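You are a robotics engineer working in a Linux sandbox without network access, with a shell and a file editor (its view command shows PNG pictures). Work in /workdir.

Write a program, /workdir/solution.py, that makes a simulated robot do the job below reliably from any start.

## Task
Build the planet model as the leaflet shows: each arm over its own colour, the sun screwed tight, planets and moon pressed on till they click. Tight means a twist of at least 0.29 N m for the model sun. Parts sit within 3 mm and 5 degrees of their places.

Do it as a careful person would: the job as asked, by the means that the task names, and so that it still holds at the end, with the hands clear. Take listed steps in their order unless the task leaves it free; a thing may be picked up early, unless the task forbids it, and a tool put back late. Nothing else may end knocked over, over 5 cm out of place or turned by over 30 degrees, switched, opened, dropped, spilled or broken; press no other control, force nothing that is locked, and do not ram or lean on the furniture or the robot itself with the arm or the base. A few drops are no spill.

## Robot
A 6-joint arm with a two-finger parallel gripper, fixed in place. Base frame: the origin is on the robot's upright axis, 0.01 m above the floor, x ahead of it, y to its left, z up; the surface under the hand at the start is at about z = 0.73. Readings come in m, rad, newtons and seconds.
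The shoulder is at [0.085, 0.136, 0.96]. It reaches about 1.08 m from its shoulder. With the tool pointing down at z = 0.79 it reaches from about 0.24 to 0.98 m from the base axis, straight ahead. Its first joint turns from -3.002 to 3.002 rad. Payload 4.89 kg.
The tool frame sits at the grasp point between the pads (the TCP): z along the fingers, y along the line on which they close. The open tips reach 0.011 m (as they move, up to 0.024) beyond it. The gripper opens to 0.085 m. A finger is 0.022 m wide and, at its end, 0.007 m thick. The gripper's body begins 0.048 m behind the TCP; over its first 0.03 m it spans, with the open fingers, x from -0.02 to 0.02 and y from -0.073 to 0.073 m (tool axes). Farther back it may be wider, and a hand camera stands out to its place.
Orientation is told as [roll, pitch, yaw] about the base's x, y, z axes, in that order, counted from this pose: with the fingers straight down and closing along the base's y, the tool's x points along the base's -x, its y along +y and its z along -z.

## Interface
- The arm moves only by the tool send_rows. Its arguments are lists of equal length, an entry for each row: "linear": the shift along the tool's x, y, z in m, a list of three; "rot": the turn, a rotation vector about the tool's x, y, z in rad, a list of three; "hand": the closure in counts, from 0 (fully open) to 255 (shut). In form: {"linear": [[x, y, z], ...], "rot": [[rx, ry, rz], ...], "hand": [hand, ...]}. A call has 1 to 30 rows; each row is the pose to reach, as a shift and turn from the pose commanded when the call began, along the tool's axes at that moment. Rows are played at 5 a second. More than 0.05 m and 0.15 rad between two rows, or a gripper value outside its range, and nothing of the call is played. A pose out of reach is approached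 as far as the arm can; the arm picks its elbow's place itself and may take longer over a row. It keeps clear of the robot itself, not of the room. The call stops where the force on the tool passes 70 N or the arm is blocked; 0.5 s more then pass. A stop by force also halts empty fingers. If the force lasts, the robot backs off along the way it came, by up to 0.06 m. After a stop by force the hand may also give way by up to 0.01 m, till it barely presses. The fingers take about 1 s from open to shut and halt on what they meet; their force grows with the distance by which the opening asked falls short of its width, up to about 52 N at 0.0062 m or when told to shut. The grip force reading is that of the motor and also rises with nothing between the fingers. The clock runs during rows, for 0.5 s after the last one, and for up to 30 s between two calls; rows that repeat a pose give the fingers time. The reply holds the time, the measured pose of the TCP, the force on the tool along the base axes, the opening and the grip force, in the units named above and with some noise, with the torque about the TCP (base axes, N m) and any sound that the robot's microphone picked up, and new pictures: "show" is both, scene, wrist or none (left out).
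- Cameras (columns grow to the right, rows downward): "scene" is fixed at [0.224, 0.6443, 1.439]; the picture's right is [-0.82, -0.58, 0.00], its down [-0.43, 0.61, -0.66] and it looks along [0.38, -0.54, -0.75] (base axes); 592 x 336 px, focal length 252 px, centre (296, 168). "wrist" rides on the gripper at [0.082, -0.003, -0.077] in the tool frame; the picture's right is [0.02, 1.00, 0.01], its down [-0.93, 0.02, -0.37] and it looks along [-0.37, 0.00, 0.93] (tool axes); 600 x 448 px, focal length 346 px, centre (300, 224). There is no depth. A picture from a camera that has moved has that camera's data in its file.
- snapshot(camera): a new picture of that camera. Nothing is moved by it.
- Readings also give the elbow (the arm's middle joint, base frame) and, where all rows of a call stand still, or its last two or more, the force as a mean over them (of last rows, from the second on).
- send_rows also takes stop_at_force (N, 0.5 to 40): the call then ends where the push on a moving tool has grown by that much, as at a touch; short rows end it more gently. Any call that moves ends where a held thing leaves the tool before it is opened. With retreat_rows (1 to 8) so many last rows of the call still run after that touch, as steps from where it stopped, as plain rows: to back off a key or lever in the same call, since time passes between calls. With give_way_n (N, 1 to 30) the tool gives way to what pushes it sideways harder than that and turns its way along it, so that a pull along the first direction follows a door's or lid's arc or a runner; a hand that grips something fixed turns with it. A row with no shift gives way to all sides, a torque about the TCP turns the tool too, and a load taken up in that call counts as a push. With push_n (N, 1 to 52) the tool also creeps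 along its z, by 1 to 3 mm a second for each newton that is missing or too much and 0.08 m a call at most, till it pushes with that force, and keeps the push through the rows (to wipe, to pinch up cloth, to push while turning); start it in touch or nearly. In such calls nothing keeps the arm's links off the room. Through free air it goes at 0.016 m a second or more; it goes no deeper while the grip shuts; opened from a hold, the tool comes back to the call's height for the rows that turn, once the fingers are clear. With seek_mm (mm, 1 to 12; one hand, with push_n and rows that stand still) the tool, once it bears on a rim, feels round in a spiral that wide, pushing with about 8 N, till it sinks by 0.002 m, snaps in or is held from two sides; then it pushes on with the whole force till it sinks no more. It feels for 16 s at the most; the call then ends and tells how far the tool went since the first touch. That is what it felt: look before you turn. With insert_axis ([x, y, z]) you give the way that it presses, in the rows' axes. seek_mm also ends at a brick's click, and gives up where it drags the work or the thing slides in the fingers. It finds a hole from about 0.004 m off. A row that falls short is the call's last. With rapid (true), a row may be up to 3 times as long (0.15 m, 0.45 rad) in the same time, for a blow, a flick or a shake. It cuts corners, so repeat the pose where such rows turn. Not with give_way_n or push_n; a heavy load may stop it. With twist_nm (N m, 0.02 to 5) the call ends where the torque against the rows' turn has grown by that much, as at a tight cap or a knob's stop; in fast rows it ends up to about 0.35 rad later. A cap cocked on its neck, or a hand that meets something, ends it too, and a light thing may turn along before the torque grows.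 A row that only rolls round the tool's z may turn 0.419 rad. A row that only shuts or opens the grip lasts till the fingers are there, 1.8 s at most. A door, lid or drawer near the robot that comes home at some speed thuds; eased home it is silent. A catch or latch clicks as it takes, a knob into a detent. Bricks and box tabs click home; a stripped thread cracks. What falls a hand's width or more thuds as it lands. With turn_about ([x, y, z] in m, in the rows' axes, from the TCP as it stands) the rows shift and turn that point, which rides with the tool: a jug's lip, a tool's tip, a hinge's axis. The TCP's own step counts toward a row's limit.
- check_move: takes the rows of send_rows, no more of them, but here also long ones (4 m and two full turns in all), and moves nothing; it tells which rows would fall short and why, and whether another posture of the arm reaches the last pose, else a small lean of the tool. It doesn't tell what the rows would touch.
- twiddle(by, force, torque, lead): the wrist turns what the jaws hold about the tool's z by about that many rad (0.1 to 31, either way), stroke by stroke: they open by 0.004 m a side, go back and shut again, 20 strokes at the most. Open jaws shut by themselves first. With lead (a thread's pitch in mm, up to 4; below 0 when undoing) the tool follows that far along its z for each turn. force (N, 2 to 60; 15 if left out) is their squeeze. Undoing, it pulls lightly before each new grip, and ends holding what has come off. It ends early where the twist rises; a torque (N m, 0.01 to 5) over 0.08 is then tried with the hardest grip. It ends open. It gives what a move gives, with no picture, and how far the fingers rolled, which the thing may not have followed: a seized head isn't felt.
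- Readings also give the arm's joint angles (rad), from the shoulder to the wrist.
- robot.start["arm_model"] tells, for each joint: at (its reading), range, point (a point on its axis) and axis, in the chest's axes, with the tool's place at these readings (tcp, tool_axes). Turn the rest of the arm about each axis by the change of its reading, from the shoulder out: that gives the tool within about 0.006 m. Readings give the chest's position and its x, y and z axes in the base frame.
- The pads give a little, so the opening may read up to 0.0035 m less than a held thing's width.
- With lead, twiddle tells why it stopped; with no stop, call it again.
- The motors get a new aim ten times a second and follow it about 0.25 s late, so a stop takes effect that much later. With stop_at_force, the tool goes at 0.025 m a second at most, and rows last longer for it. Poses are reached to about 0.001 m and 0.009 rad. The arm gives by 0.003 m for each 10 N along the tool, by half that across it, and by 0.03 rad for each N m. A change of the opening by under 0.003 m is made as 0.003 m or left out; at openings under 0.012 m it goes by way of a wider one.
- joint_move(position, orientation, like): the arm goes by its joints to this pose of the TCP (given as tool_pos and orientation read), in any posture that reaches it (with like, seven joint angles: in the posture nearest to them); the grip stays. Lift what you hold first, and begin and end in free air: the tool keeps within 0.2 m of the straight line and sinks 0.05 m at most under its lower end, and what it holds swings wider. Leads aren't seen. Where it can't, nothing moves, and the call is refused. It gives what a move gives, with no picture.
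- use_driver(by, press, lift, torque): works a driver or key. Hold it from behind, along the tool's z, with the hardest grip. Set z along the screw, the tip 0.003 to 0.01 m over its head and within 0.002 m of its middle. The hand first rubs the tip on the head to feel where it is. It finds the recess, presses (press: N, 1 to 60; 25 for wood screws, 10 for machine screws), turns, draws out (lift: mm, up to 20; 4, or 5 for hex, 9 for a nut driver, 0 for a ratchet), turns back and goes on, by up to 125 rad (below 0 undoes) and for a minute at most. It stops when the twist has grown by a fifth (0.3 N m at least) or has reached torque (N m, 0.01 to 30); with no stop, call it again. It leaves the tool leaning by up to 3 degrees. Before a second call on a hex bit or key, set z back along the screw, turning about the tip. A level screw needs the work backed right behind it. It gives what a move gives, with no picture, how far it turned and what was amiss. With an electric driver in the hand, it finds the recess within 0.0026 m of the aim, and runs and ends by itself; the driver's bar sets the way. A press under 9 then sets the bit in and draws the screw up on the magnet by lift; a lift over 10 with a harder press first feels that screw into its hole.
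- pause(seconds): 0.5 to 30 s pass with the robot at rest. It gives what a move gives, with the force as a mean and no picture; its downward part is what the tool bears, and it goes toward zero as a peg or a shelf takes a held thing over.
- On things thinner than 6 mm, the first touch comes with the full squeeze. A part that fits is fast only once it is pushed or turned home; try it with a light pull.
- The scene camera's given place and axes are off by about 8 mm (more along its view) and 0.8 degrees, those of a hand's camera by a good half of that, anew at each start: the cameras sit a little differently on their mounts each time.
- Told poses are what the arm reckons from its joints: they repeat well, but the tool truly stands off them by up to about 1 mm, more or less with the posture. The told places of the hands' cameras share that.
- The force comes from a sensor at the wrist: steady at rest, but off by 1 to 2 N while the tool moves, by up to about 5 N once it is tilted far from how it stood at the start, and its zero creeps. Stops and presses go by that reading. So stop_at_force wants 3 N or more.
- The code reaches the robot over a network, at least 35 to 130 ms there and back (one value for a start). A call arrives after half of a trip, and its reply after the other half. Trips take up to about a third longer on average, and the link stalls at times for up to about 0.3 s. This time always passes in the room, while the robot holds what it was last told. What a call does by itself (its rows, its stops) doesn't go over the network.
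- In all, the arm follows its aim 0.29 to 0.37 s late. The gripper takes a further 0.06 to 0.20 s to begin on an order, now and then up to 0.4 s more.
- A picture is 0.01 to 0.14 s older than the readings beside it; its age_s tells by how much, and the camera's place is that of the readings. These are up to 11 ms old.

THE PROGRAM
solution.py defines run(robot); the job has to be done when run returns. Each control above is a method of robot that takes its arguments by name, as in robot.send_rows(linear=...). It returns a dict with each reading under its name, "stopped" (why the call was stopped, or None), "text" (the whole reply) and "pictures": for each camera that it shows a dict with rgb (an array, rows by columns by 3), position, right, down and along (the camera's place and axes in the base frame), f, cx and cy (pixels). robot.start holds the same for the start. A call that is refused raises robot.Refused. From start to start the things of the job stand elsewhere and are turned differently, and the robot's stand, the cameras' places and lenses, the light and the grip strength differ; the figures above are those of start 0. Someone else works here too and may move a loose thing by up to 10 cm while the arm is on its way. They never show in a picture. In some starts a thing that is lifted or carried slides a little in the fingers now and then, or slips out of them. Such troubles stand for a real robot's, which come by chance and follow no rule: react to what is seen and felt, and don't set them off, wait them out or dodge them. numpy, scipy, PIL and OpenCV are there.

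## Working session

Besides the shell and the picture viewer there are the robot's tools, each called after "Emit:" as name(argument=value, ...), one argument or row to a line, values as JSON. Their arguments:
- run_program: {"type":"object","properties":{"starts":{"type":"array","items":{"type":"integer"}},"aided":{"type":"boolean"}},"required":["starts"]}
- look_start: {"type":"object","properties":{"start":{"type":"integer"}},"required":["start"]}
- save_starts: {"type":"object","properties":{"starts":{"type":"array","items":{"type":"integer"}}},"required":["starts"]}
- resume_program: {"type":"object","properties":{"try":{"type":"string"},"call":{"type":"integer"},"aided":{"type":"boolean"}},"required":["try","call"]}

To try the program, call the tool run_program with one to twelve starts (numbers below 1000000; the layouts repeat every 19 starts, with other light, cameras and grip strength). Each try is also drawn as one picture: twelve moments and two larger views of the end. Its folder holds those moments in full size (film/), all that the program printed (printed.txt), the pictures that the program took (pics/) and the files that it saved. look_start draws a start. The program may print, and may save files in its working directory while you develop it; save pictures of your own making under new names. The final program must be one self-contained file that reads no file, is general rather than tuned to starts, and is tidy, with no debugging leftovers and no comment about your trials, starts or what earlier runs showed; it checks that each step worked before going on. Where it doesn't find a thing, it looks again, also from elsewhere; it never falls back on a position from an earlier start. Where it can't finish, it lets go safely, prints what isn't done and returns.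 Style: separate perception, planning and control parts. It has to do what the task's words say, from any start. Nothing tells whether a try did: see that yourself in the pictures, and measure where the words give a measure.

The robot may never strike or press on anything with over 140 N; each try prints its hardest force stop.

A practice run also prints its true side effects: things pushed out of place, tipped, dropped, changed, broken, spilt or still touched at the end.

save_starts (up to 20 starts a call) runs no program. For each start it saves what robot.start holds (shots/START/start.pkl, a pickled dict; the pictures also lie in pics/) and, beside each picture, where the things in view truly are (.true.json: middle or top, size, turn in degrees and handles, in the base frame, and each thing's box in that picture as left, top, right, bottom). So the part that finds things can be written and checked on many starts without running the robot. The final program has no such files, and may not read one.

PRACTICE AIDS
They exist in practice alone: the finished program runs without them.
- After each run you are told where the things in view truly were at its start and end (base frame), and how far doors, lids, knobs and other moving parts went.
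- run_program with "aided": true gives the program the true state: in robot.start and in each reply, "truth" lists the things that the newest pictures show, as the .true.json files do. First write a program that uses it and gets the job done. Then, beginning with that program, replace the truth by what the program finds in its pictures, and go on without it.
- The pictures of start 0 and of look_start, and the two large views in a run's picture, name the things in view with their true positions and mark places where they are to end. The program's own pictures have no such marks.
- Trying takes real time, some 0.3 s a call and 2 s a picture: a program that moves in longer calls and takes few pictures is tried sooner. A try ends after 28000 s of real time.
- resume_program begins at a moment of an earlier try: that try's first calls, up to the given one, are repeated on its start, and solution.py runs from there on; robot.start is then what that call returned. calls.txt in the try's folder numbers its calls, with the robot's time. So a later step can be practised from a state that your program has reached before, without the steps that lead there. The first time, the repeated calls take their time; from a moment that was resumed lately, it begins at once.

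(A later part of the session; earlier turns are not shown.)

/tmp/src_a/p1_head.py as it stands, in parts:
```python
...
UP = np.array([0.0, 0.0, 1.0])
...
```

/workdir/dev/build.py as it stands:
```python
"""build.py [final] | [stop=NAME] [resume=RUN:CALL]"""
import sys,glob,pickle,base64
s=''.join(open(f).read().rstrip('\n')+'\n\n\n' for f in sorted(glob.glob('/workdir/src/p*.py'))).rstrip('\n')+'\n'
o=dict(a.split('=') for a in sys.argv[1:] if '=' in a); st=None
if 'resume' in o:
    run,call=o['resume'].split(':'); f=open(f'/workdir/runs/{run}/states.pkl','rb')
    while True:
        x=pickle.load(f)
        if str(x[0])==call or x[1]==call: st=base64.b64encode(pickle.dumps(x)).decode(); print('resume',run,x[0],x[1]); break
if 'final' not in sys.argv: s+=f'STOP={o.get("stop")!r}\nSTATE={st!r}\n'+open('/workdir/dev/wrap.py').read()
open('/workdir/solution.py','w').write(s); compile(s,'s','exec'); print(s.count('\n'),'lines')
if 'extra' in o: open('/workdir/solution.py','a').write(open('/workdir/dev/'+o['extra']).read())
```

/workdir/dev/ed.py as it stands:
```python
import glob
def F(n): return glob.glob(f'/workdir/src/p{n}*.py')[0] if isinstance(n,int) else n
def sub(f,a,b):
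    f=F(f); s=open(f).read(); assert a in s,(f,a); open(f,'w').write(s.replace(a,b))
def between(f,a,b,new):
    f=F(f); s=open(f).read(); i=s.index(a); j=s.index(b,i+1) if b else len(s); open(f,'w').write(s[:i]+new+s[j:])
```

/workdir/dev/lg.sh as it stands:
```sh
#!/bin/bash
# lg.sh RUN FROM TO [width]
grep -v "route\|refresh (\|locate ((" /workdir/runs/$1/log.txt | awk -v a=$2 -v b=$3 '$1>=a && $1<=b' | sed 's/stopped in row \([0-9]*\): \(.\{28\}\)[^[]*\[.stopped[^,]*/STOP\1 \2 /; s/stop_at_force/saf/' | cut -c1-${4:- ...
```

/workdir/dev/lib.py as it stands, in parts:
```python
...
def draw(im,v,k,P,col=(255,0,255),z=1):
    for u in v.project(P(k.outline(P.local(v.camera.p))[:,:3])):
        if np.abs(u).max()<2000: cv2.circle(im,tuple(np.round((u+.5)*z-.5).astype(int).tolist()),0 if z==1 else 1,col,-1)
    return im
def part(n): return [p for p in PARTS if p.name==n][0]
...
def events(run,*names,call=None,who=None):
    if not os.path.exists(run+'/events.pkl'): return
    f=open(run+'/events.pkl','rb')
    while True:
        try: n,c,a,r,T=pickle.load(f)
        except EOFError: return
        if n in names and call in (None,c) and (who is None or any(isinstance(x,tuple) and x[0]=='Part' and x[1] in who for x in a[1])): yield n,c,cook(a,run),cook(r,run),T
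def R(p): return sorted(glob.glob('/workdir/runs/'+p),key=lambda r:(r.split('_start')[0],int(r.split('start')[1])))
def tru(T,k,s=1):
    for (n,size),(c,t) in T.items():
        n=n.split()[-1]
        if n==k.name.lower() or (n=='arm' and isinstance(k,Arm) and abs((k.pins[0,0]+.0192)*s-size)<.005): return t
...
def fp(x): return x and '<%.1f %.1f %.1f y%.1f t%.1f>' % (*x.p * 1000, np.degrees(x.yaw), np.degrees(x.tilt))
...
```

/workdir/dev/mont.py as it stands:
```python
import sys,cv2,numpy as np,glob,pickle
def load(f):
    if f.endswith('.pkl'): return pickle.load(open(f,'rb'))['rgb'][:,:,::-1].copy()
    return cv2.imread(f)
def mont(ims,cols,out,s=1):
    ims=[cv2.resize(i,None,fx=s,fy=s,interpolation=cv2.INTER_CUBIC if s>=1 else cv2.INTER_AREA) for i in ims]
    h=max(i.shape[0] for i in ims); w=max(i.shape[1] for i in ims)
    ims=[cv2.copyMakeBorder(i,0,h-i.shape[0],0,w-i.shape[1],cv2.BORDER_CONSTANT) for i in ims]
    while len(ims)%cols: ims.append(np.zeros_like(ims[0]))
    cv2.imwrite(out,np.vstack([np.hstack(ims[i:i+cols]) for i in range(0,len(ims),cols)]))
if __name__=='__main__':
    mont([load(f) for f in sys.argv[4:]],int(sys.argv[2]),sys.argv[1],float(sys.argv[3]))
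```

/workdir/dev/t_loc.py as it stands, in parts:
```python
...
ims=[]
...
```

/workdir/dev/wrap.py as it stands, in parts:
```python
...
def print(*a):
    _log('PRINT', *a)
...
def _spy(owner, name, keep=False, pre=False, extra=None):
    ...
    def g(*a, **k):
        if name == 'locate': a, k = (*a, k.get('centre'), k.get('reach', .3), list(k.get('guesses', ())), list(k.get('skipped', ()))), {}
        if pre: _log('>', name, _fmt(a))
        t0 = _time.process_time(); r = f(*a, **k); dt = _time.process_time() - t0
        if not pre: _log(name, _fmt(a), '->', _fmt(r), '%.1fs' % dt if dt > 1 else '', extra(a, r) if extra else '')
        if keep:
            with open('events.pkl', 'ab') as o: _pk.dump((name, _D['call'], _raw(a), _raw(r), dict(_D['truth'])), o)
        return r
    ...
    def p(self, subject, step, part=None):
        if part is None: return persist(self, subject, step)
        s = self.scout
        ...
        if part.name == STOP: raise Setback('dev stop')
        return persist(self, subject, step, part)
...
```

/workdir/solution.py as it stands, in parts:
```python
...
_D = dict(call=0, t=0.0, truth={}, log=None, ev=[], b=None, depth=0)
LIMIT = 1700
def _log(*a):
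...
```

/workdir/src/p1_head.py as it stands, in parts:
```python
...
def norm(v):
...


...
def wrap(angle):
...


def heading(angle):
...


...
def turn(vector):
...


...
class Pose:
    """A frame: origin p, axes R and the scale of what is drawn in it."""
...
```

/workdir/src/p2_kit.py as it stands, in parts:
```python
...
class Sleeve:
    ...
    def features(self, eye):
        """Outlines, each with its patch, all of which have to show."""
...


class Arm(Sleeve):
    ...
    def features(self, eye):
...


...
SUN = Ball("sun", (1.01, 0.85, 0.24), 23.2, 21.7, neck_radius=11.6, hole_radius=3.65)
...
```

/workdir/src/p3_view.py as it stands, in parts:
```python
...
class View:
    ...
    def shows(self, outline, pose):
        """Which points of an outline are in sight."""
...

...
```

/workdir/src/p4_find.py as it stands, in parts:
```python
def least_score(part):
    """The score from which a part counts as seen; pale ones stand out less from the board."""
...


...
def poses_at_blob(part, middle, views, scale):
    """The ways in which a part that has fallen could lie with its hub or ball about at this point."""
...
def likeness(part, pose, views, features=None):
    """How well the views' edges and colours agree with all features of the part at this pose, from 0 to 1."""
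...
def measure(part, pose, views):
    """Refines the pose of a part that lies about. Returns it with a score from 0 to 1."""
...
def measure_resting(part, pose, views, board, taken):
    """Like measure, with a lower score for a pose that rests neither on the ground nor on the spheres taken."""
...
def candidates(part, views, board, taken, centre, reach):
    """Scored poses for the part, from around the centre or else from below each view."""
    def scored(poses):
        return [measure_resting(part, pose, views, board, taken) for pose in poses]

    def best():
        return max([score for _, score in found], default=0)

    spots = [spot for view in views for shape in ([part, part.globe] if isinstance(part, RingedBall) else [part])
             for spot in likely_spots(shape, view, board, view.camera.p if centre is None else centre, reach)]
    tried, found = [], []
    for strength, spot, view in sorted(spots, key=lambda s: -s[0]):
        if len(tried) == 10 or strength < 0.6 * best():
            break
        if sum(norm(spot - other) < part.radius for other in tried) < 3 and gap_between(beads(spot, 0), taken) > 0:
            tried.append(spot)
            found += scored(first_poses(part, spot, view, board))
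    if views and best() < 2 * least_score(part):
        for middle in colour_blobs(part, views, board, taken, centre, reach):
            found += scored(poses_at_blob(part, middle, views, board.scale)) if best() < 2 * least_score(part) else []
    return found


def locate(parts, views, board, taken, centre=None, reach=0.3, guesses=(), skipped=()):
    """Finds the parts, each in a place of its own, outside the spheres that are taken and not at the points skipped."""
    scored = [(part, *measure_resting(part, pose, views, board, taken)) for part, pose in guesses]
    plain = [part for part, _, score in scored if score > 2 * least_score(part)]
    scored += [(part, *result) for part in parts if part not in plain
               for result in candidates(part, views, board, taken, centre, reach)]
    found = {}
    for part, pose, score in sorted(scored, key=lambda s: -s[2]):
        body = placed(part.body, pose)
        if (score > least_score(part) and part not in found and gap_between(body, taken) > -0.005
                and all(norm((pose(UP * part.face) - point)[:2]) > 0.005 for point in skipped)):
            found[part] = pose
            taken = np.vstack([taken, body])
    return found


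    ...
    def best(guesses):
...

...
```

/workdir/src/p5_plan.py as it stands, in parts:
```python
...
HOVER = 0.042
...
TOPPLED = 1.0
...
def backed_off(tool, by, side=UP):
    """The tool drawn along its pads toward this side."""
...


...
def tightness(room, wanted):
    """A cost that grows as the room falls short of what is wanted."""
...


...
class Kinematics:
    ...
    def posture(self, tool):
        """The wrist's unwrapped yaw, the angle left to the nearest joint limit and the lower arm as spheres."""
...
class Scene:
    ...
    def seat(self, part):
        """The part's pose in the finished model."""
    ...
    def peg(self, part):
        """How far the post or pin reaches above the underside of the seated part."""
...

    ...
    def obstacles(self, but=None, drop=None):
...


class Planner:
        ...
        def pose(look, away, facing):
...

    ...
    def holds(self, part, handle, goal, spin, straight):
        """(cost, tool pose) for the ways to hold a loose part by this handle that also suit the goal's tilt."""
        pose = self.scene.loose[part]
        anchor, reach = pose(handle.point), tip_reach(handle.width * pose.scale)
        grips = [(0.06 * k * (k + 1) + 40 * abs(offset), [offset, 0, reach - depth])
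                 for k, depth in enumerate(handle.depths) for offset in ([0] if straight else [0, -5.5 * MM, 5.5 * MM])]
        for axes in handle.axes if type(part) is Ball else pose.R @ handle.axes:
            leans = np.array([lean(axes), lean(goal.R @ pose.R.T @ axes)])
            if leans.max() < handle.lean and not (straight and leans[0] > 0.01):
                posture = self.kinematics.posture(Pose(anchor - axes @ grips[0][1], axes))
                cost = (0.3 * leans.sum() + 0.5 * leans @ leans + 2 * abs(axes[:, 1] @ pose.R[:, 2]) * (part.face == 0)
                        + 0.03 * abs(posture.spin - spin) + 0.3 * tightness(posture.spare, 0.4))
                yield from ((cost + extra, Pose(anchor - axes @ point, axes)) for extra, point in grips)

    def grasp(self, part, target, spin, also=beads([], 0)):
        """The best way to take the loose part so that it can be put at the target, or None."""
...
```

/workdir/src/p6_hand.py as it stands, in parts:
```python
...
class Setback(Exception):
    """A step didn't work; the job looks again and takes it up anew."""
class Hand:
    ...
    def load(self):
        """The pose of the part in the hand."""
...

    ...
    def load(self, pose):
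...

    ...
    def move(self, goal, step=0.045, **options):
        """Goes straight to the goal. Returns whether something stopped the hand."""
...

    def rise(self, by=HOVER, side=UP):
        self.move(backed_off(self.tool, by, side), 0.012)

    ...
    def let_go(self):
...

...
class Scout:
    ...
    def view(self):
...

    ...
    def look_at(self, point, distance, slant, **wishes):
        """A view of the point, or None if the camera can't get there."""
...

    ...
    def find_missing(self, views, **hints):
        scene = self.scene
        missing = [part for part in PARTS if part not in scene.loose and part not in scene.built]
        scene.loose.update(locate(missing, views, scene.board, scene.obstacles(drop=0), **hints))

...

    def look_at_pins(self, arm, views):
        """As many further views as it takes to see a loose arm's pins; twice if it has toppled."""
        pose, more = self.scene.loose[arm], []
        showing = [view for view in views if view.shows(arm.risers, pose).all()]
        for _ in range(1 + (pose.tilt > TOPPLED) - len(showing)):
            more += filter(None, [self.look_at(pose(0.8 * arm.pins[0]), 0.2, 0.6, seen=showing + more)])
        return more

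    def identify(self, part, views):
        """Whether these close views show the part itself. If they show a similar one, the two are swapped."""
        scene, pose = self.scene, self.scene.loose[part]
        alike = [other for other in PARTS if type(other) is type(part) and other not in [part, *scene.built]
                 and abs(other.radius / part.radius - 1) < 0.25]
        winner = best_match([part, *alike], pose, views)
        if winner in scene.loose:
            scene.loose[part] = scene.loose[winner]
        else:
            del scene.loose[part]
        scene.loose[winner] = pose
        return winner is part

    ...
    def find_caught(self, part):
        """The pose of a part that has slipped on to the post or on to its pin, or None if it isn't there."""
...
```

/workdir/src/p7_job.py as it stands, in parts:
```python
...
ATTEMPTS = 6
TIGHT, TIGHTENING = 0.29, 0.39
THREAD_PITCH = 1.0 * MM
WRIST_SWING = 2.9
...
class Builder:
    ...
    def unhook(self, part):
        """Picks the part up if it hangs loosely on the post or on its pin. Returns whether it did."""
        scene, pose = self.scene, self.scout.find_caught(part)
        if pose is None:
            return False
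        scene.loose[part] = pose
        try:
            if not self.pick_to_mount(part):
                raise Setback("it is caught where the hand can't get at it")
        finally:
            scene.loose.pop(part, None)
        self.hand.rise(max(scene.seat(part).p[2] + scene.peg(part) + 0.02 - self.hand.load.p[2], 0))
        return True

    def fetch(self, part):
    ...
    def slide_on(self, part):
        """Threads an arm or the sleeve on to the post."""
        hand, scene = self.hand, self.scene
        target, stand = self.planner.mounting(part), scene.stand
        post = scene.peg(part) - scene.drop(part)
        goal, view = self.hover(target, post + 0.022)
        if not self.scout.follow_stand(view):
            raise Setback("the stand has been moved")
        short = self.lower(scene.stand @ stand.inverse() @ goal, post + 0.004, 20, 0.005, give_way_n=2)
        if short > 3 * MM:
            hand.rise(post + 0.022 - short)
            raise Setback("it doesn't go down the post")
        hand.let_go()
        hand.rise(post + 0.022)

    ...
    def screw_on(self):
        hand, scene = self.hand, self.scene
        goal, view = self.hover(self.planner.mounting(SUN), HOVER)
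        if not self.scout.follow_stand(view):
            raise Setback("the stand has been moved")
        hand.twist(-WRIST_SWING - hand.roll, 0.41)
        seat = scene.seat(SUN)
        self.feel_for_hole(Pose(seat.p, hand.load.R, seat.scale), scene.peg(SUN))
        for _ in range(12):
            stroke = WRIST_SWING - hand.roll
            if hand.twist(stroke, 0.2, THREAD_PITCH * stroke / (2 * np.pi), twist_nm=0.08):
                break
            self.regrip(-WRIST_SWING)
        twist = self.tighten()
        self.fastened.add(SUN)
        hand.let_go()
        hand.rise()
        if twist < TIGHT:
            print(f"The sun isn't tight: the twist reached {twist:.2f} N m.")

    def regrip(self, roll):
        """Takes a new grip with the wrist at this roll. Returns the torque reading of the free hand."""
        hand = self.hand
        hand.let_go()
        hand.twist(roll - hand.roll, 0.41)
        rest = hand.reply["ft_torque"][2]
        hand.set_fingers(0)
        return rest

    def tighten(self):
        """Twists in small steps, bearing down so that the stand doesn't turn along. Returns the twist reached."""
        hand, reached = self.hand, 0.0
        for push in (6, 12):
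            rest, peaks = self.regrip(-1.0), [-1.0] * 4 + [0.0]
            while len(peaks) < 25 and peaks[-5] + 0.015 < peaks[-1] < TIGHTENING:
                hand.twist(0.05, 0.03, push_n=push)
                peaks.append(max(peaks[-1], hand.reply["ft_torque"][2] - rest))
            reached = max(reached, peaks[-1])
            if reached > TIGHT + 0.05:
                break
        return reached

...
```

```bash
cd /workdir/dev && python - <<'E'
from ed import *
sub(5,"""                cost = (0.3 * leans.sum() + 0.5 * leans @ leans + 2 * abs(axes[:, 1] @ pose.R[:, 2]) * (part.face == 0)
                        + 0.03 * abs(posture.spin - spin) + 0.3 * tightness(posture.spare, 0.4))
""","""                on_neck = isinstance(part, Ball) * abs(axes[:, 1] @ pose.R[:, 2])
                bar_hidden = isinstance(part, Arm) * min(1 - axes[:, 0] @ pose.R[:, 0], 1)
                cost = (0.3 * leans.sum() + 0.5 * leans @ leans + 2 * on_neck + 0.25 * bar_hidden
                        + 0.03 * abs(posture.spin - spin) + 0.3 * tightness(posture.spare, 0.4))
""")
sub(7,"post + 0.004, 20, 0.005, give_way_n=2)","post + 0.004, 9, 0.005, give_way_n=2)")
between(7,"        for _ in range(12):\n            stroke","    def regrip",'''        self.fastened.add(SUN)
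        twist = 0.0
        for _ in range(16):
            stroke = WRIST_SWING - hand.roll
            if hand.twist(stroke, 0.2, THREAD_PITCH * stroke / (2 * np.pi), twist_nm=0.08):
                twist = self.tighten()
            if twist > SEATED:
                break
            self.regrip(-WRIST_SWING)
        hand.let_go()
        hand.rise()
        if twist < TIGHT:
            print(f"The sun isn't tight: the twist reached {twist:.2f} N m.")

''')
sub(7,"TIGHT, TIGHTENING = 0.29, 0.39","SEATED, TIGHT, TIGHTENING = 0.18, 0.29, 0.39")
sub(7,"for push in (6, 12):","for push in (12, 17):")
sub(7,"            if reached > TIGHT + 0.05:","            if not SEATED < reached < TIGHT + 0.05:")
E
cd ..; cat dev/t_plan.py | head -40; python dev/t_plan.py 6 2>&1 | tail -12 | cut -c1-200
```

```text
from lib import *
kin=Kinematics(pickle.load(open('/workdir/shots/0/start.pkl','rb')))
rng=np.random.default_rng(0)
def desc(k,g,P):
    t=P@g.held.inverse(); a=g.held(UP*k.face)
    return 'lean%.0f off%.0f d%.1f sp%.0f'%(np.degrees(lean(t.R)),a[0]*1e3,(tip_reach(2*k.radius*P.scale)-a[2])*1e3,(g.opening-2*k.radius*P.scale)*1e3)
for run,st,m,b,T in data():
    if sys.argv[1:] and run.split('start')[1] not in sys.argv[1:]: continue
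    V=views(run,'*survey*',m,b)+views(run,'*_cal*',m,b)
    sc=Scene(); sc.stand=st; sc.board=refine_board(b,V); sc.leaflet=find_leaflet(V,sc.board); sc.sectors=read_sectors(V,st)
    sc.loose=true_poses(T,st.scale); pl=Planner(sc,kin)
    for k,P in sc.loose.items():
        t=np.radians(P.t['tilt'])
        if isinstance(k,Ball):
            P.R=turn(heading(rng.uniform(0,7))*t)
            if k.name=='Saturn': P.p+=P.R[:,2]*.004
        else: P.p[2]=ground(sc.board,P.p)
    t0=time.time(); print(run,len(sc.loose),'in way',[k.name for k in PARTS if k in sc.loose and pl.in_the_way(k)],'%.1fs'%(time.time()-t0))
    for k in PARTS:
        if k in sc.loose:
            for it in range(5):
                t0=time.time(); P=sc.loose[k]; tg=pl.mounting(k)
                g=None if isinstance(k,Ball) and P.tilt>.15 else pl.grasp(k,tg,0); direct=bool(g)
                if not g:
                    r=pl.rehousing(k,0)
                    if not r: print('   ',k.name,'NO PLAN %.1fs'%(time.time()-t0)); break
                    g,tg=r
                t1=time.time(); tool=P@g.held.inverse(); goal=next(pl.placings(g,tg,kin.posture(tool).spin))[1]; del sc.loose[k]
                rt=pl.carrying_route(backed_off(tool,HOVER,g.side),(goal@g.held.inverse()).shifted(UP*(.09 if isinstance(k,Sleeve) and direct else HOVER)),2*k.radius,body_at(k,g.held))
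                if len(sys.argv)==2 or not direct or not rt or lean(tool.R)>.05 or time.time()-t0>2: print('   ',k.name,'r%.2f'%norm(P.p[:2]),'' if direct else 'PARK %.0f->%.0f'%(np.degrees(P.tilt),np.degrees(goal.tilt)),desc(k,g,P),g.side is UP,rt and ['%d@%d'%(1e3*(c.p[2]-b.p[2]),1e3*norm((c.p-rt[-1].p)[:2])) for c in [tool]+rt],'%.1f+%.1fs'%(t1-t0,time.time()-t1))
                if direct: break
                sc.loose[k]=goal
            sc.loose.pop(k,None)
        sc.built.append(k)
    sleeve r0.59  lean0 off0 d16.2 sp12 True ['15@277', '89@156', '234@0'] 0.1+0.0s
    sun r0.67  lean0 off0 d8.0 sp12 True ['34@475', '89@193', '120@193', '214@0'] 0.0+0.1s
    Jupiter r0.59  lean0 off0 d6.0 sp12 True ['36@268', '78@250', '199@250', '199@0', '160@0'] 0.1+0.1s
    Saturn r0.90  lean0 off0 d8.0 sp12 True ['40@318', '82@53', '146@0'] 0.1+0.1s
    Uranus r0.80  lean0 off0 d6.0 sp12 True ['32@558', '89@226', '160@226', '160@0', '132@0'] 0.1+0.1s
    Neptune r0.95 PARK 54->0 lean30 off-0 d6.0 sp12 True ['18@221', '71@0'] 0.2+0.0s
    Neptune r0.72  lean0 off0 d6.0 sp12 True ['31@570', '89@374', '160@374', '160@0', '120@0'] 0.1+0.1s
    moon r0.89  lean0 off0 d6.0 sp12 True ['26@248', '68@88', '120@88', '174@0'] 0.1+0.0s
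    Mercury r0.80  lean0 off0 d6.0 sp12 True ['27@361', '69@155', '120@155', '199@0'] 0.1+0.0s
    Venus r0.90  lean0 off0 d6.0 sp12 True ['29@375', '71@196', '160@196', '189@0'] 0.1+0.1s
    Earth r0.88  lean0 off0 d6.0 sp12 True ['30@193', '72@123', '160@123', '178@0'] 0.3+0.0s
    Mars r0.63  lean0 off0 d6.0 sp12 True ['27@393', '69@125', '160@125', '164@0'] 0.1+0.1s
```

```bash
cd /workdir/dev && python - <<'E'
from ed import *
sub(7,"        self.fastened.add(SUN)\n        twist = 0.0\n","        twist = 0.0\n")
sub(7,"            self.regrip(-WRIST_SWING)\n        hand.let_go()","            self.regrip(-WRIST_SWING)\n        self.fastened.add(SUN)\n        hand.let_go()")
sub(7,"""        self.hand.rise(max(scene.seat(part).p[2] + scene.peg(part) + 0.02 - self.hand.load.p[2], 0))
        return True
""","""        self.hand.rise(max(scene.seat(part).p[2] + scene.peg(part) + 0.02 - self.hand.load.p[2], 0))
        return True
""")
E
cd ..; grep -h "DROP" runs/025_start1[237]/log.txt runs/026_start30/log.txt; sed -n '88,96p' runs/025_start12/calls.txt | cut -c1-150;  dev/lg.sh 025_start12 85 92 150; python dev/build.py "resume=025_start12:teal arm" "stop=brown arm"
```

```text
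  84  200.1 DROP teal arm
 179  360.8 DROP blue arm
 332  650.2 DROP teal arm
 462  898.4 DROP orange arm
 585 1138.8 DROP green arm
  89  209.7 DROP moon
 192  404.0 DROP teal arm
  84  204.5 DROP cannot flip teal arm
 183  424.1 DROP cannot flip brown arm
 336  734.3 DROP flipped green arm <656.3 -68.3 778.3 y150.2 t89.6>
 430  921.1 DROP cannot flip yellow arm
 434  935.4 DROP cannot flip yellow arm
 590 1256.4 DROP flipped sun <643.4 -56.8 763.4 y0.1 t74.7>
 612 1301.1 DROP flipped sun <643.2 -45.1 762.4 y55.6 t84.3>
 914 1900.0 DROP flipped Jupiter <629.1 -34.7 759.0 y-120.1 t74.4>
1116 2297.7 DROP flipped Saturn <606.0 -168.8 765.2 y-0.2 t106.1>
88 207.4 s send_rows
89 208.5 s send_rows
90 213.8 s send_rows
91 214.7 s send_rows
92 215.8 s send_rows
93 217.3 s send_rows
94 222.6 s send_rows
95 223.6 s send_rows
96 224.7 s send_rows
  85  201.8     . 2 149  [0.864, 0.5364, 0.8898] [0.0, -0.588, 1.082] F [-0.2, -0.6, -0.5] T -0.04 w 0.0356  
  86  203.5     . 2 255  [0.864, 0.5364, 0.8897] [0.0, -0.588, 1.082] F [-0.2, -0.5, -0.6] T -0.03 w 0.0  
  86  203.5 PRINT teal arm: it slipped out of the fingers
  86  203.5 > install ( teal arm)
  87  204.6     . 1 255  [0.8642, 0.5363, 0.9153] [0.0, -0.588, 1.082] F [-0.2, -1.2, -1.0] T 0.01 w 0.0  
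  88  207.4     . 10 255  [0.7631, 0.1443, 0.9239] [-0.015, -0.421, 0.981] F [-0.7, -0.6, -0.8] T -0.03 w 0.0  
  89  208.5     . 2 255 {'show': 'wrist'} [0.763, 0.1444, 0.9239] [-0.016, -0.419, 0.981] F [-0.7, -0.1, -0.5] T -0.06 w 0.0  
  89  208.5 track_stand (<743.7 236.7 754.9 y6.0 t0.0> v89) -> <743.6 236.7 754.9 y5.9 t0.0>  TRUE@89 [0.744, 0.237, 0.829] y-84.0 t0 z[0.755, 0.902]
  89  208.5 shows_mounted (teal arm <743.6 236.7 791.4 y-39.1 t0.0> 0.04693 v89) -> False  TRUE@89 [0.869, 0.527, 0.765] y-77.0 t90 z[0.745, 0.785]
  90  213.8     . 22 255  [0.8102, 0.294, 0.9146] [0.78, 0.157, 2.889] F [0.0, 1.1, 0.9] T 0.05 w 0.0  
  91  214.7     . 1 255  [0.8097, 0.2933, 0.8928] [0.782, 0.159, 2.885] F [0.1, 1.0, 1.4] T 0.06 w 0.0  
  92  215.8     . 2 255 {'show': 'wrist'} [0.8098, 0.2935, 0.8928] [0.78, 0.159, 2.887] F [0.2, 1.1, 1.0] T 0.05 w 0.0  
  92  215.8 track_stand (<743.6 236.7 754.9 y5.9 t0.0> v92) -> <743.4 236.6 754.9 y5.9 t0.0>  TRUE@92 [0.744, 0.237, 0.829] y-84.0 t0 z[0.755, 0.902]
  92  215.8 shows_mounted (teal arm <743.4 236.6 791.4 y-39.1 t0.0> 0.04693 v92) -> False  TRUE@92 [0.869, 0.527, 0.765] y-77.0 t90 z[0.745, 0.785]
resume 025_start12 72 teal arm
2106 lines
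```

```bash
cd /workdir/dev && python - <<'E'
from ed import *
sub(7,"""        self.hand.rise(max(scene.seat(part).p[2] + scene.peg(part) + 0.02 - self.hand.load.p[2], 0))
        return True
""","""        if hand.rise(max(scene.seat(part).p[2] + scene.peg(part) + 0.02 - hand.load.p[2], 0), stop_at_force=5):
            hand.let_go()
            hand.rise()
            raise Setback("it is stuck")
        return True
""")
sub(7,"scene, pose = self.scene, self.scout.find_caught(part)","hand, scene, pose = self.hand, self.scene, self.scout.find_caught(part)")
sub(6,"""    def rise(self, by=HOVER, side=UP):
        self.move(backed_off(self.tool, by, side), 0.012)""","""    def rise(self, by=HOVER, side=UP, **options):
        return self.move(backed_off(self.tool, by, side), 0.012, **options)""")
E
cd ..; python dev/build.py "resume=025_start12:teal arm" "stop=brown arm"
```

```text
resume 025_start12 72 teal arm
2109 lines
```

Emit:
resume_program(
  try="025_start12",
  call=86,
  aided=true,
)

```text
start 12: the program ran to its end; ended at 417 s after 75 calls; force stops 0; side effects: none; picture: runs/028_start12/film.png
truly, at the start (base frame, m): planet stand middle [0.744, 0.237, 0.829], turned -84.0 degrees; planet arm middle [0.777, 0.546, 0.769], turned 94.0 degrees; planet arm middle [0.899, 0.54, 0.769], turned -88.0 degrees; planet arm middle [0.838, 0.534, 0.769], turned 98.0 degrees; planet arm middle [0.725, 0.563, 0.769], turned 87.0 degrees; planet arm middle [0.642, 0.62, 0.769], turned -3.0 degrees; planet arm middle [0.578, 0.157, 0.769], turned 120.0 degrees; planet arm middle [0.651, 0.525, 0.769], turned -59.0 degrees; planet arm middle [0.693, 0.098, 0.769], turned -115.0 degrees; brass sleeve middle [0.721, 0.428, 0.764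], turned 45.0 degrees; planet neptune middle [0.859, -0.079, 0.768], turned 160.0 degrees; planet uranus middle [0.64, -0.166, 0.768], turned -14.0 degrees; planet saturn middle [0.768, -0.163, 0.771], turned -129.0 degrees; planet jupiter middle [0.608, 0.309, 0.774], turned -155.0 degrees; planet earth middle [0.905, -0.15, 0.758], turned 180.0 degrees; planet venus middle [0.706, -0.172, 0.766], turned 134.0 degrees
truly, at the end (base frame, m): planet stand middle [0.744, 0.237, 0.829], turned -84.0 degrees; planet arm middle [0.798, 0.304, 0.845], turned 51.0 degrees; planet arm middle [0.869, 0.527, 0.765], turned -77.0 degrees; planet arm middle [0.664, 0.311, 0.769], turned -111.0 degrees; planet arm middle [0.725, 0.563, 0.769], turned 87.0 degrees; planet arm middle [0.642, 0.62, 0.769], turned -3.0 degrees; planet arm middle [0.578, 0.157, 0.769], turned 120.0 degrees; planet arm middle [0.651, 0.525, 0.769], turned -59.0 degrees; planet arm middle [0.693, 0.098, 0.769], turned -115.0 degrees; brass sleeve middle [0.721, 0.428, 0.764], turned 45.0 degrees; planet neptune middle [0.859, -0.079, 0.768], turned 160.0 degrees; planet uranus middle [0.64, -0.166, 0.768], turned -14.0 degrees; planet saturn middle [0.768, -0.163, 0.771], turned -129.0 degrees; planet jupiter middle [0.608, 0.309, 0.774], turned -155.0 degrees; planet earth middle [0.905, -0.15, 0.758], turned 180.0 degrees; planet venus middle [0.706, -0.172, 0.766], turned 134.0 degrees
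```

```bash
cd /workdir && cat > dev/hl.sh <<'E'
#!/bin/bash
# high-level log
grep "PRINT\| > \|inspect (\|lower (\|DROP\|Error\|grasp.*None" /workdir/runs/$1/log.txt | awk -v a=${2:-0} -v b=${3:-9999} '$1>=a && $1<=b' | cut -c1-${4:-170} | uniq -s 12 -c | sed 's/^ *1 / /; s/  */ /g'
E
chmod +x dev/hl.sh; dev/hl.sh 028_start12 | head -50
```

```text
 74 0.0 > install ( blue arm)
 76 209.1 > install ( teal arm)
 92 246.8 inspect ( teal arm) -> <865.0 604.7 769.1 y-77.0 t89.7> 6.5s TRUE@92 [0.869, 0.527, 0.765] y-77.0 t90 z[0.745, 0.785]
 92 246.8 > rehouse ( teal arm)
 92 246.8 grasp ( teal arm T15 1.313) -> None 
 92 246.8 grasp ( teal arm T15 1.313) -> None 1.1s 
 92 246.8 grasp ( teal arm T17 1.313) -> None 
 92 246.8 grasp ( teal arm T16 1.313) -> None 
 92 246.8 grasp ( teal arm T17 1.313) -> None 
 92 246.8 grasp ( teal arm T13 1.313) -> None 1.2s 
 92 246.8 > pick ( brown arm (<0.0 -0.0 24.1 y10.0 t180.0> 0.02833 0.04033 [0. 0. 1.]))
 99 272.3 > set_down ( T18)
 105 283.2 lower ( <688.2 372.8 754.9 y-111.5 t0.0> 0.006 3 0.0015) -> -0.0011 end<687.7 373.3 753.8 y-111.5 t0.2>
 113 298.1 inspect ( teal arm) -> <865.2 604.8 768.9 y-77.2 t89.4> 2.1s TRUE@113 [0.869, 0.527, 0.765] y-77.0 t90 z[0.745, 0.785]
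 113 298.1 > rehouse ( teal arm)
 113 298.1 grasp ( teal arm T17 0.586) -> None 
 113 298.1 grasp ( teal arm T16 0.586) -> None 1.1s 
 2 113 298.1 grasp ( teal arm T16 0.586) -> None 
 113 298.1 grasp ( teal arm T17 0.586) -> None 
 113 298.1 grasp ( teal arm T13 0.586) -> None 1.1s 
 113 298.1 PRINT teal arm: the hand can't get at it
 113 298.1 > install ( teal arm)
 119 320.1 inspect ( teal arm) -> <864.9 605.2 768.9 y-77.2 t90.2> 2.1s TRUE@119 [0.869, 0.527, 0.765] y-77.0 t90 z[0.745, 0.785]
 119 320.1 > rehouse ( teal arm)
 119 320.1 grasp ( teal arm T17 2.464) -> None 
 119 320.1 grasp ( teal arm T16 2.464) -> None 1.0s 
 2 119 320.1 grasp ( teal arm T16 2.464) -> None 
 119 320.1 grasp ( teal arm T17 2.464) -> None 
 119 320.1 grasp ( teal arm T13 2.464) -> None 1.0s 
 119 320.1 PRINT teal arm: the hand can't get at it
 119 320.1 > install ( teal arm)
 127 344.0 inspect ( teal arm) -> <864.9 604.7 769.1 y-77.0 t89.0> 1.8s TRUE@127 [0.869, 0.527, 0.765] y-77.0 t90 z[0.745, 0.785]
 127 344.0 > rehouse ( teal arm)
 127 344.0 grasp ( teal arm T17 0.248) -> None 
 127 344.0 grasp ( teal arm T16 0.248) -> None 1.1s 
 2 127 344.0 grasp ( teal arm T16 0.248) -> None 
 127 344.0 grasp ( teal arm T17 0.248) -> None 
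 127 344.0 grasp ( teal arm T13 0.248) -> None 1.1s 
 127 344.0 PRINT teal arm: the hand can't get at it
 127 344.0 > install ( teal arm)
 133 364.0 inspect ( teal arm) -> <865.0 604.9 768.7 y-76.9 t88.8> TRUE@133 [0.869, 0.527, 0.765] y-77.0 t90 z[0.745, 0.785]
 133 364.0 > rehouse ( teal arm)
 133 364.0 grasp ( teal arm T17 2.215) -> None 
 133 364.0 grasp ( teal arm T16 2.215) -> None 1.1s 
 2 133 364.0 grasp ( teal arm T16 2.215) -> None 
 133 364.0 grasp ( teal arm T17 2.215) -> None 
 133 364.0 grasp ( teal arm T13 2.215) -> None 1.1s 
 133 364.0 PRINT teal arm: the hand can't get at it
 133 364.0 > install ( teal arm)
 139 382.6 inspect ( teal arm) -> <865.2 604.8 768.8 y-77.0 t89.7> 1.9s TRUE@139 [0.869, 0.527, 0.765] y-77.0 t90 z[0.745, 0.785]
```

```bash
cd /workdir && sed -i 's/\\|grasp.\*None//' dev/hl.sh; grep -h "slipped" runs/025_start1[37]/log.txt runs/026_start30/log.txt | cut -c1-70; python dev/build.py "resume=025_start13:blue arm" "stop=teal arm"
```

```text
 181  364.0 PRINT blue arm: it slipped out of the fingers
 334  653.9 PRINT teal arm: it slipped out of the fingers
 464  902.9 PRINT orange arm: it slipped out of the fingers
 587 1142.2 PRINT green arm: it slipped out of the fingers
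  91  212.4 PRINT moon: it slipped out of the fingers
 194  411.0 PRINT teal arm: it slipped out of the fingers
resume 025_start13 167 blue arm
2109 lines
```

Emit:
resume_program(
  try="025_start13",
  call=181,
  aided=true,
)

```text
start 13: the program ran to its end; ended at 460 s after 48 calls; force stops 0; side effects: none; picture: runs/029_start13/film.png
truly, at the start (base frame, m): planet stand middle [0.661, 0.143, 0.82], turned 85.0 degrees; planet arm middle [0.834, 0.38, 0.761], turned 73.0 degrees; planet arm middle [0.964, 0.381, 0.761], turned 82.0 degrees; planet arm middle [0.901, 0.383, 0.761], turned 74.0 degrees; planet arm middle [0.8, 0.399, 0.761], turned -102.0 degrees; planet arm middle [0.746, 0.401, 0.761], turned 92.0 degrees; planet arm middle [0.802, -0.032, 0.761], turned -3.0 degrees; planet arm middle [0.661, 0.408, 0.761], turned -104.0 degrees; planet arm middle [0.614, -0.027, 0.761], turned 62.0 degrees; brass sleeve middle [0.681, 0.29, 0.756], turned -43.0 degrees; planet neptune middle [0.605, -0.234, 0.76], turned -126.0 degrees; planet uranus middle [0.824, -0.279, 0.76], turned -103.0 degrees; planet saturn middle [0.844, -0.348, 0.754], turned 163.0 degrees; planet jupiter middle [0.604, -0.123, 0.766], turned 150.0 degrees; planet mars middle [0.777, -0.356, 0.748], turned 73.0 degrees; planet venus middle [0.791, -0.225, 0.758], turned -166.0 degrees
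truly, at the end (base frame, m): planet stand middle [0.662, 0.143, 0.82], turned 85.0 degrees; planet arm middle [0.596, 0.088, 0.834], turned -140.0 degrees; planet arm middle [0.964, 0.381, 0.761], turned 82.0 degrees; planet arm middle [0.901, 0.383, 0.761], turned 74.0 degrees; planet arm middle [0.786, 0.399, 0.761], turned -90.0 degrees; planet arm middle [0.746, 0.401, 0.761], turned 92.0 degrees; planet arm middle [0.802, -0.032, 0.761], turned -3.0 degrees; planet arm middle [0.661, 0.408, 0.761], turned -104.0 degrees; planet arm middle [0.613, -0.027, 0.761], turned 63.0 degrees; brass sleeve middle [0.681, 0.29, 0.756], turned -43.0 degrees; planet neptune middle [0.605, -0.234, 0.76], turned -126.0 degrees; planet saturn middle [0.844, -0.348, 0.754], turned 163.0 degrees; planet jupiter middle [0.604, -0.123, 0.766], turned 150.0 degrees; planet earth middle [0.92, 0.071, 0.758], turned -73.0 degrees; planet venus middle [0.791, -0.225, 0.758], turned -166.0 degrees; planet mercury middle [0.692, -0.25, 0.756], turned -86.0 degrees
```

```bash
cd /workdir && dev/hl.sh 029_start13 | head -40;  python dev/build.py "resume=025_start17:teal arm" "stop=brown arm"
```

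```text
 169 0.0 > install ( blue arm)
 173 372.4 inspect ( blue arm) -> <820.4 279.9 761.8 y79.6 t90.0> 4.5s TRUE@173 [0.849, 0.361, 0.757] y80.0 t90 z[0.738, 0.776]
 173 372.4 > rehouse ( blue arm)
 173 372.4 > pick ( blue arm (<-0.0 -5.6 27.5 y-0.0 t90.0> 0.01128 0.02328 [0. 0. 1.]))
 180 392.7 > set_down ( T27)
 187 403.6 lower ( <686.8 -10.9 756.3 y60.0 t51.6> 0.006 3 0.0015) -> 0.004252 end<686.9 -9.8 760.5 y60.0 t51.9>
 195 417.7 inspect ( blue arm) -> <686.7 -4.0 747.6 y56.3 t0.7> 3.1s TRUE@195 [0.734, 0.066, 0.761] y56.0 t0 z[0.747, 0.775]
 195 417.7 > pick ( blue arm (<-0.0 -0.0 25.9 y-10.0 t180.0> 0.02788 0.03988 [0. 0. 1.]))
 209 449.2 lower ( <660.8 143.2 828.7 y-139.8 t0.0> 0.068 9 0.005) -> -0.002214 end<661.1 143.0 826.5 y-139.9 t0.3>
 214 457.6 PRINT Stopped: dev stop
 215 460.1 PRINT Not fitted: teal arm, brown arm, orange arm, red arm, green arm, yellow arm, grey arm, sleeve, sun, Jupiter, Saturn, Uranus, Neptune, moon, Mercury, Ven
resume 025_start17 180 teal arm
2109 lines
```

Emit:
resume_program(
  try="025_start17",
  call=194,
  aided=true,
)

```text
start 17: the program ran to its end; ended at 1981 s after 701 calls; force stops 0; side effects: none; picture: runs/030_start17/film.png
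truly, at the start (base frame, m): planet stand middle [0.774, 0.202, 0.83], turned -82.0 degrees; planet arm middle [0.894, 0.522, 0.768], turned 99.0 degrees; planet arm middle [0.843, 0.529, 0.768], turned 93.0 degrees; planet arm middle [0.796, 0.513, 0.768], turned 88.0 degrees; planet arm middle [0.745, 0.514, 0.768], turned -99.0 degrees; planet arm middle [0.679, 0.542, 0.768], turned -115.0 degrees; planet arm middle [0.684, 0.034, 0.768], turned -44.0 degrees; planet arm middle [0.605, 0.59, 0.768], turned -85.0 degrees; planet arm middle [0.616, 0.147, 0.768], turned -82.0 degrees; brass sleeve middle [0.651, 0.304, 0.762], turned -3.0 degrees; planet neptune middle [0.703, -0.084, 0.767], turned 35.0 degrees; planet uranus middle [0.63, -0.208, 0.767], turned -8.0 degrees; planet saturn middle [0.711, -0.22, 0.77], turned -147.0 degrees; planet jupiter middle [0.553, 0.113, 0.764], turned -178.0 degrees; planet venus middle [0.764, -0.085, 0.765], turned 18.0 degrees; planet mercury middle [0.579, -0.224, 0.763], turned -101.0 degrees
truly, at the end (base frame, m): planet stand middle [0.774, 0.203, 0.83], turned -82.0 degrees; planet arm middle [0.829, 0.274, 0.79], turned 53.0 degrees; planet arm middle [0.837, 0.155, 0.834], turned -37.0 degrees; planet arm middle [0.796, 0.513, 0.768], turned 88.0 degrees; planet arm middle [0.745, 0.514, 0.768], turned -99.0 degrees; planet arm middle [0.679, 0.542, 0.768], turned -115.0 degrees; planet arm middle [0.684, 0.034, 0.768], turned -44.0 degrees; planet arm middle [0.605, 0.59, 0.768], turned -85.0 degrees; planet arm middle [0.643, -0.011, 0.768], turned -82.0 degrees; brass sleeve middle [0.651, 0.304, 0.762], turned -3.0 degrees; planet neptune middle [0.703, -0.084, 0.767], turned 35.0 degrees; planet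 uranus middle [0.63, -0.208, 0.767], turned -8.0 degrees; planet saturn middle [0.711, -0.22, 0.77], turned -147.0 degrees; planet jupiter middle [0.553, 0.113, 0.764], turned -178.0 degrees; planet venus middle [0.764, -0.085, 0.765], turned 18.0 degrees; planet mercury middle [0.579, -0.224, 0.763], turned -101.0 degrees
```

```bash
cd /workdir && dev/hl.sh 030_start17 | head -40
```

```text
 182 0.0 > install ( blue arm)
 184 415.4 > install ( teal arm)
 200 453.8 inspect ( teal arm) -> <704.9 306.2 754.7 y-113.7 t2.4> 7.6s TRUE@200 [0.671, 0.233, 0.76] y-115.0 t175 z[0.737, 0.783]
 200 453.8 > pick ( teal arm (<0.0 0.0 24.4 y10.0 t180.0> 0.02951 0.04151 [0. 0. 1.]))
 213 483.7 lower ( <773.8 202.5 842.5 y-37.3 t0.0> 0.068 9 0.005) -> -0.002105 end<774.3 202.5 840.4 y-37.1 t0.3>
 221 499.4 PRINT teal arm: it doesn't show in its place
 221 499.4 > install ( teal arm)
 351 764.8 PRINT teal arm: it is nowhere to be seen
 351 764.8 > install ( teal arm)
 483 1062.5 PRINT teal arm: it is nowhere to be seen
 483 1062.5 > install ( teal arm)
 615 1358.8 PRINT teal arm: it is nowhere to be seen
 615 1358.8 > install ( teal arm)
 747 1651.1 PRINT teal arm: it is nowhere to be seen
 747 1651.1 > install ( teal arm)
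 879 1947.2 PRINT teal arm: it is nowhere to be seen
 881 1980.7 PRINT Not fitted: teal arm, brown arm, orange arm, red arm, green arm, yellow arm, grey arm, sleeve, sun, Jupiter, Saturn, Uranus, Neptune, moon, Mercury, Ven
```

```bash
cd /workdir && dev/lg.sh 030_start17 184 200 200 | grep -v "  \. "; grep "locate ((" runs/030_start17/log.txt | head -5 | sed 's/\(.\{60\}\).*->/\1 ->/' | cut -c1-200; cat dev/t_loc.py; cd dev; cat > t_flip.py <<'E'
from lib import *
run=R('030_start17')[0]; ims=[]
for n,c,a,r,T in events(run,'locate',call=200):
    V=a[1]; k=part('teal arm'); P=r[k]
    F=P@Pose(UP*k.height,turn([np.pi,0,0]))
    for Q in (P,F):
        Q,s=measure(k,Q,V); print(fp(Q),s,[ '%.2f'%likeness(k,Q,V,lambda e:k.features(e)[i:i+1]) for i in range(3)])
    for v in V: ims.append(draw(draw(v.c['rgb'][:,:,::-1].copy(),v,k,P),v,k,Q,(0,255,0)))
mont(ims,3,'/workdir/tmp/m.png')
E
python t_flip.py
```

```text
 184  415.4 track_stand (<773.8 202.3 753.0 y7.7 t0.0> v184) -> <773.9 202.1 753.0 y7.8 t0.0>  TRUE@184 [0.774, 0.203, 0.83] y-82.0 t0 z[0.753, 0.907]
 184  415.4 shows_mounted (blue arm <773.9 202.1 779.0 y52.8 t0.0> 0.06345 v184) -> True  TRUE@184 [0.829, 0.274, 0.85] y53.0 t3 z[0.83, 0.871]
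 184  415.4 grasp ( moon T24 0 [513]) -> (<0.0 0.0 19.1 y180.0 t168.0> 0.01578 0.02778 [0. 0. 1.])  
 184  415.4 > install ( teal arm)
 200  453.8 identify ( teal arm (v198 v200)) -> True  0.30
 200  453.8 inspect ( teal arm) -> <704.9 306.2 754.7 y-113.7 t2.4> 7.6s TRUE@200 [0.671, 0.233, 0.76] y-115.0 t175 z[0.737, 0.783]
 200  453.8 grasp ( teal arm T1 -0.831) -> (<0.0 0.0 24.4 y10.0 t180.0> 0.02951 0.04151 [0. 0. 1.])  
 200  453.8 > pick ( teal arm (<0.0 0.0 24.4 y10.0 t180.0> 0.02951 0.04151 [0. 0. 1.]))
 190  428.5 locate ((teal arm brown arm) (v186 v188 v190) <7 -> {brown arm:<793.6 443.8 752.5 y87.9 t0.6>} 3.7s 
 196  443.8 locate ((teal arm) (v192 v194 v196) <749.3 198.8 -> {teal arm:<704.0 305.2 754.2 y-114.4 t6.6>} 1.5s 
 200  453.8 locate ((teal arm sleeve moon) (v198 v200) <749. -> {sleeve:<650.3 304.1 753.2 y88.4 t1.9>, moon:<721.1 336.7 761.4 y0.0 t0.0>, teal arm:<704.9 306.2 754.7 y-113.7 t2.4>} 2.0s 
 283  617.9 locate ((teal arm brown arm orange arm red arm g -> {Saturn:<710.6 -219.8 774.5 y-0.0 t2.1>, Uranus:<629.3 -207.9 767.3 y0.0 t0.0>, Neptune:<702.6 -84.3 766.7 y0.0 t0.0>, sun:<591.8 -146.6
 351  764.8 locate ((teal arm brown arm orange arm red arm g -> {Earth:<808.6 17.2 765.1 y0.0 t0.0>, Venus:<763.3 -85.3 764.5 y0.0 t0.0>, Mars:<717.4 -158.3 762.7 y0.0 t0.0>, sun:<592.2 -146.8 774.9 y
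from lib import *
ims=[]
for spec in sys.argv[1:]:
    rn,call,name=spec.split(':'); k=part(name); run=R(rn)[0]
    calls=[int(l.split()[0]) for l in open(run+'/log.txt') if ' locate (' in l]
    n,c,a,r,T=next(events(run,'locate',call=min(x for x in calls if x>=int(call))))
    parts,V,board,taken,*area=a; t=tru(T,k,board.scale); t0=time.time()
    C=sorted(candidates(k,V,board,taken,*(area[:2] or (None,.3))),key=lambda x:-x[1]); print(spec,c,len(V),t and (t['centre'],t['yaw'],t['tilt']),'%.1fs'%(time.time()-t0))
    seen=[]
    for p,s in C:
        if len(seen)<3 and all(norm(p.p-q.p)>.02 or p.R[:,2]@q.R[:,2]<.8 for q in seen): seen.append(p); print('  ',fp(p),'%.2f gap %.4f'%(s,gap_between(body_at(k,p),taken)))
    P=np.array(t['centre']) if t else C[0][0].p
    vs=sorted([v for v in V if np.isfinite(v.colours(P[None])).all()],key=lambda v:norm(v.camera.p-P))
    for v in (vs*2)[:2]: ims.append(label(crop(v,P,140,1,[(k,C[0][0] if C else None)]),spec[-16:]+' %d'%v.call))
mont(ims,4,'/workdir/tmp/m.png')
<704.7 305.9 754.6 y-114.0 t3.4> 0.3000338922638082 ['0.76', '0.68', '0.16']
<704.7 306.2 766.1 y-115.0 t175.1> 0.43034316452051347 ['0.75', '0.90', '0.27']
```

View /workdir/tmp/m.png

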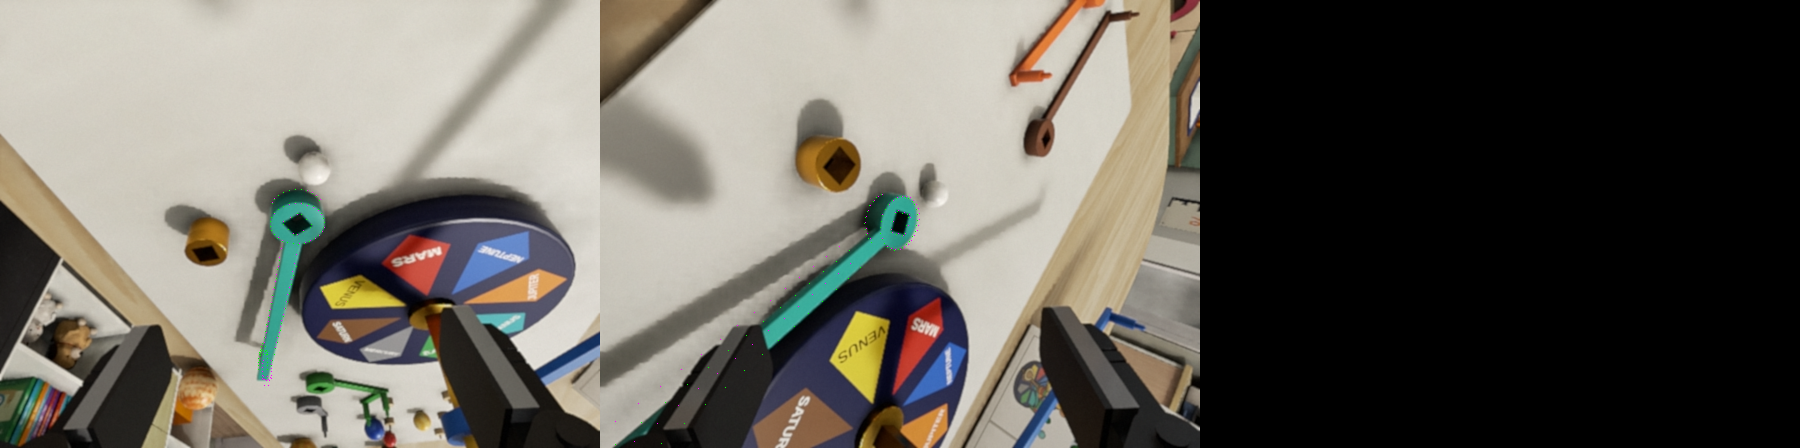

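```bash
cd /workdir/dev && python - <<'E'
from ed import *
sub(4,"""            found += scored(poses_at_blob(part, middle, views, board.scale)) if best() < 2 * least_score(part) else []
    return found
""","""            found += scored(poses_at_blob(part, middle, views, board.scale)) if best() < 2 * least_score(part) else []
    return found


def turned_over(arm, pose):
    \"\"\"The pose of an arm that lies in the same place with its other side up.\"\"\"
    return pose @ Pose(UP * arm.height, turn([0, 0.5 * arm.height / arm.pins[0, 0], 0]) @ turn([np.pi, 0, 0]))
""")
sub(4,"""               for result in candidates(part, views, board, taken, centre, reach)]
""","""               for result in candidates(part, views, board, taken, centre, reach)]
    scored += [(part, *measure_resting(part, turned_over(part, pose), views, board, taken))
               for part, pose, score in scored if part in upset and isinstance(part, Arm) and score > 0.15]
""")
sub(4,"guesses=(), skipped=()):","guesses=(), skipped=(), upset=()):")
sub(6,"scene.obstacles(drop=0), **hints))","scene.obstacles(drop=0), upset=self.upset, **hints))")
between(6,"    def look_at_pins","    def identify",'''    def look_at_pins(self, arm, views):
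        """Further views of a loose arm's pins: one if these don't show them, one from each side if it has fallen."""
        pose = self.scene.loose[arm]
        if arm in self.upset or pose.tilt > TOPPLED:
            sides = heading(pose.yaw + np.array([-1.3, 1.3]))
        else:
            sides = [] if any(view.shows(arm.risers, pose).all() for view in views) else [None]
        return list(filter(None, [self.look_at(pose(0.6 * arm.pins[0]), 0.2, 0.6, side=side) for side in sides]))

''')
sub('/workdir/dev/wrap.py',"list(k.get('skipped', ()))), {}","list(k.get('skipped', ())), list(k.get('upset', ()))), {}")
E
cat > t_flip.py <<'E'
from lib import *
run=R('030_start17')[0]; k=part('teal arm')
for call in (196,200):
  for n,c,a,r,T in events(run,'locate',call=call):
    print(fp(r[k]),fp(locate(*a,[k])[k]))
for run in R('02[56]*'):
  for n,c,a,r,T in events(run,'locate'):
    if a[4] is None: continue
    ks=[k for k in r if isinstance(k,Arm) and norm(r[k].p[:2]-a[4][:2])<.02]
    for k in ks:
        P,s=measure_resting(k,r[k],*a[1:4]); Q,q=measure_resting(k,turned_over(k,P),*a[1:4])
        if q>.7*s: print(run[14:],c,k.name,fp(P),'%.2f %.2f'%(s,q),tru(T,k,P.scale)['tilt'])
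E
python t_flip.py | head -30
```

```text
<704.0 305.2 754.2 y-114.4 t6.6> <704.1 305.2 764.1 y-114.6 t172.7>
<704.9 306.2 754.7 y-113.7 t2.4> <704.6 306.2 766.1 y-115.0 t175.0>Traceback (most recent call last):
  File "/workdir/dev/t_flip.py", line 8, in <module>
    if a[4] is None: continue
       ~^^^
IndexError: list index out of range
```

```bash
cd /workdir/dev && sed -i 's/if a\[4\] is None: continue/if len(a)<5 or a[4] is None: continue/' t_flip.py && python t_flip.py | tail -n +3 | head -20; cd ..;  python dev/build.py "resume=025_start17:teal arm" "stop=brown arm"; sed -i 's/^LIMIT = 1700/LIMIT = 330/' solution.py
```

```text
025_start17 263 teal arm <704.0 305.2 754.3 y-116.4 t7.4> 0.36 0.42 175
resume 025_start17 180 teal arm
2117 lines
```

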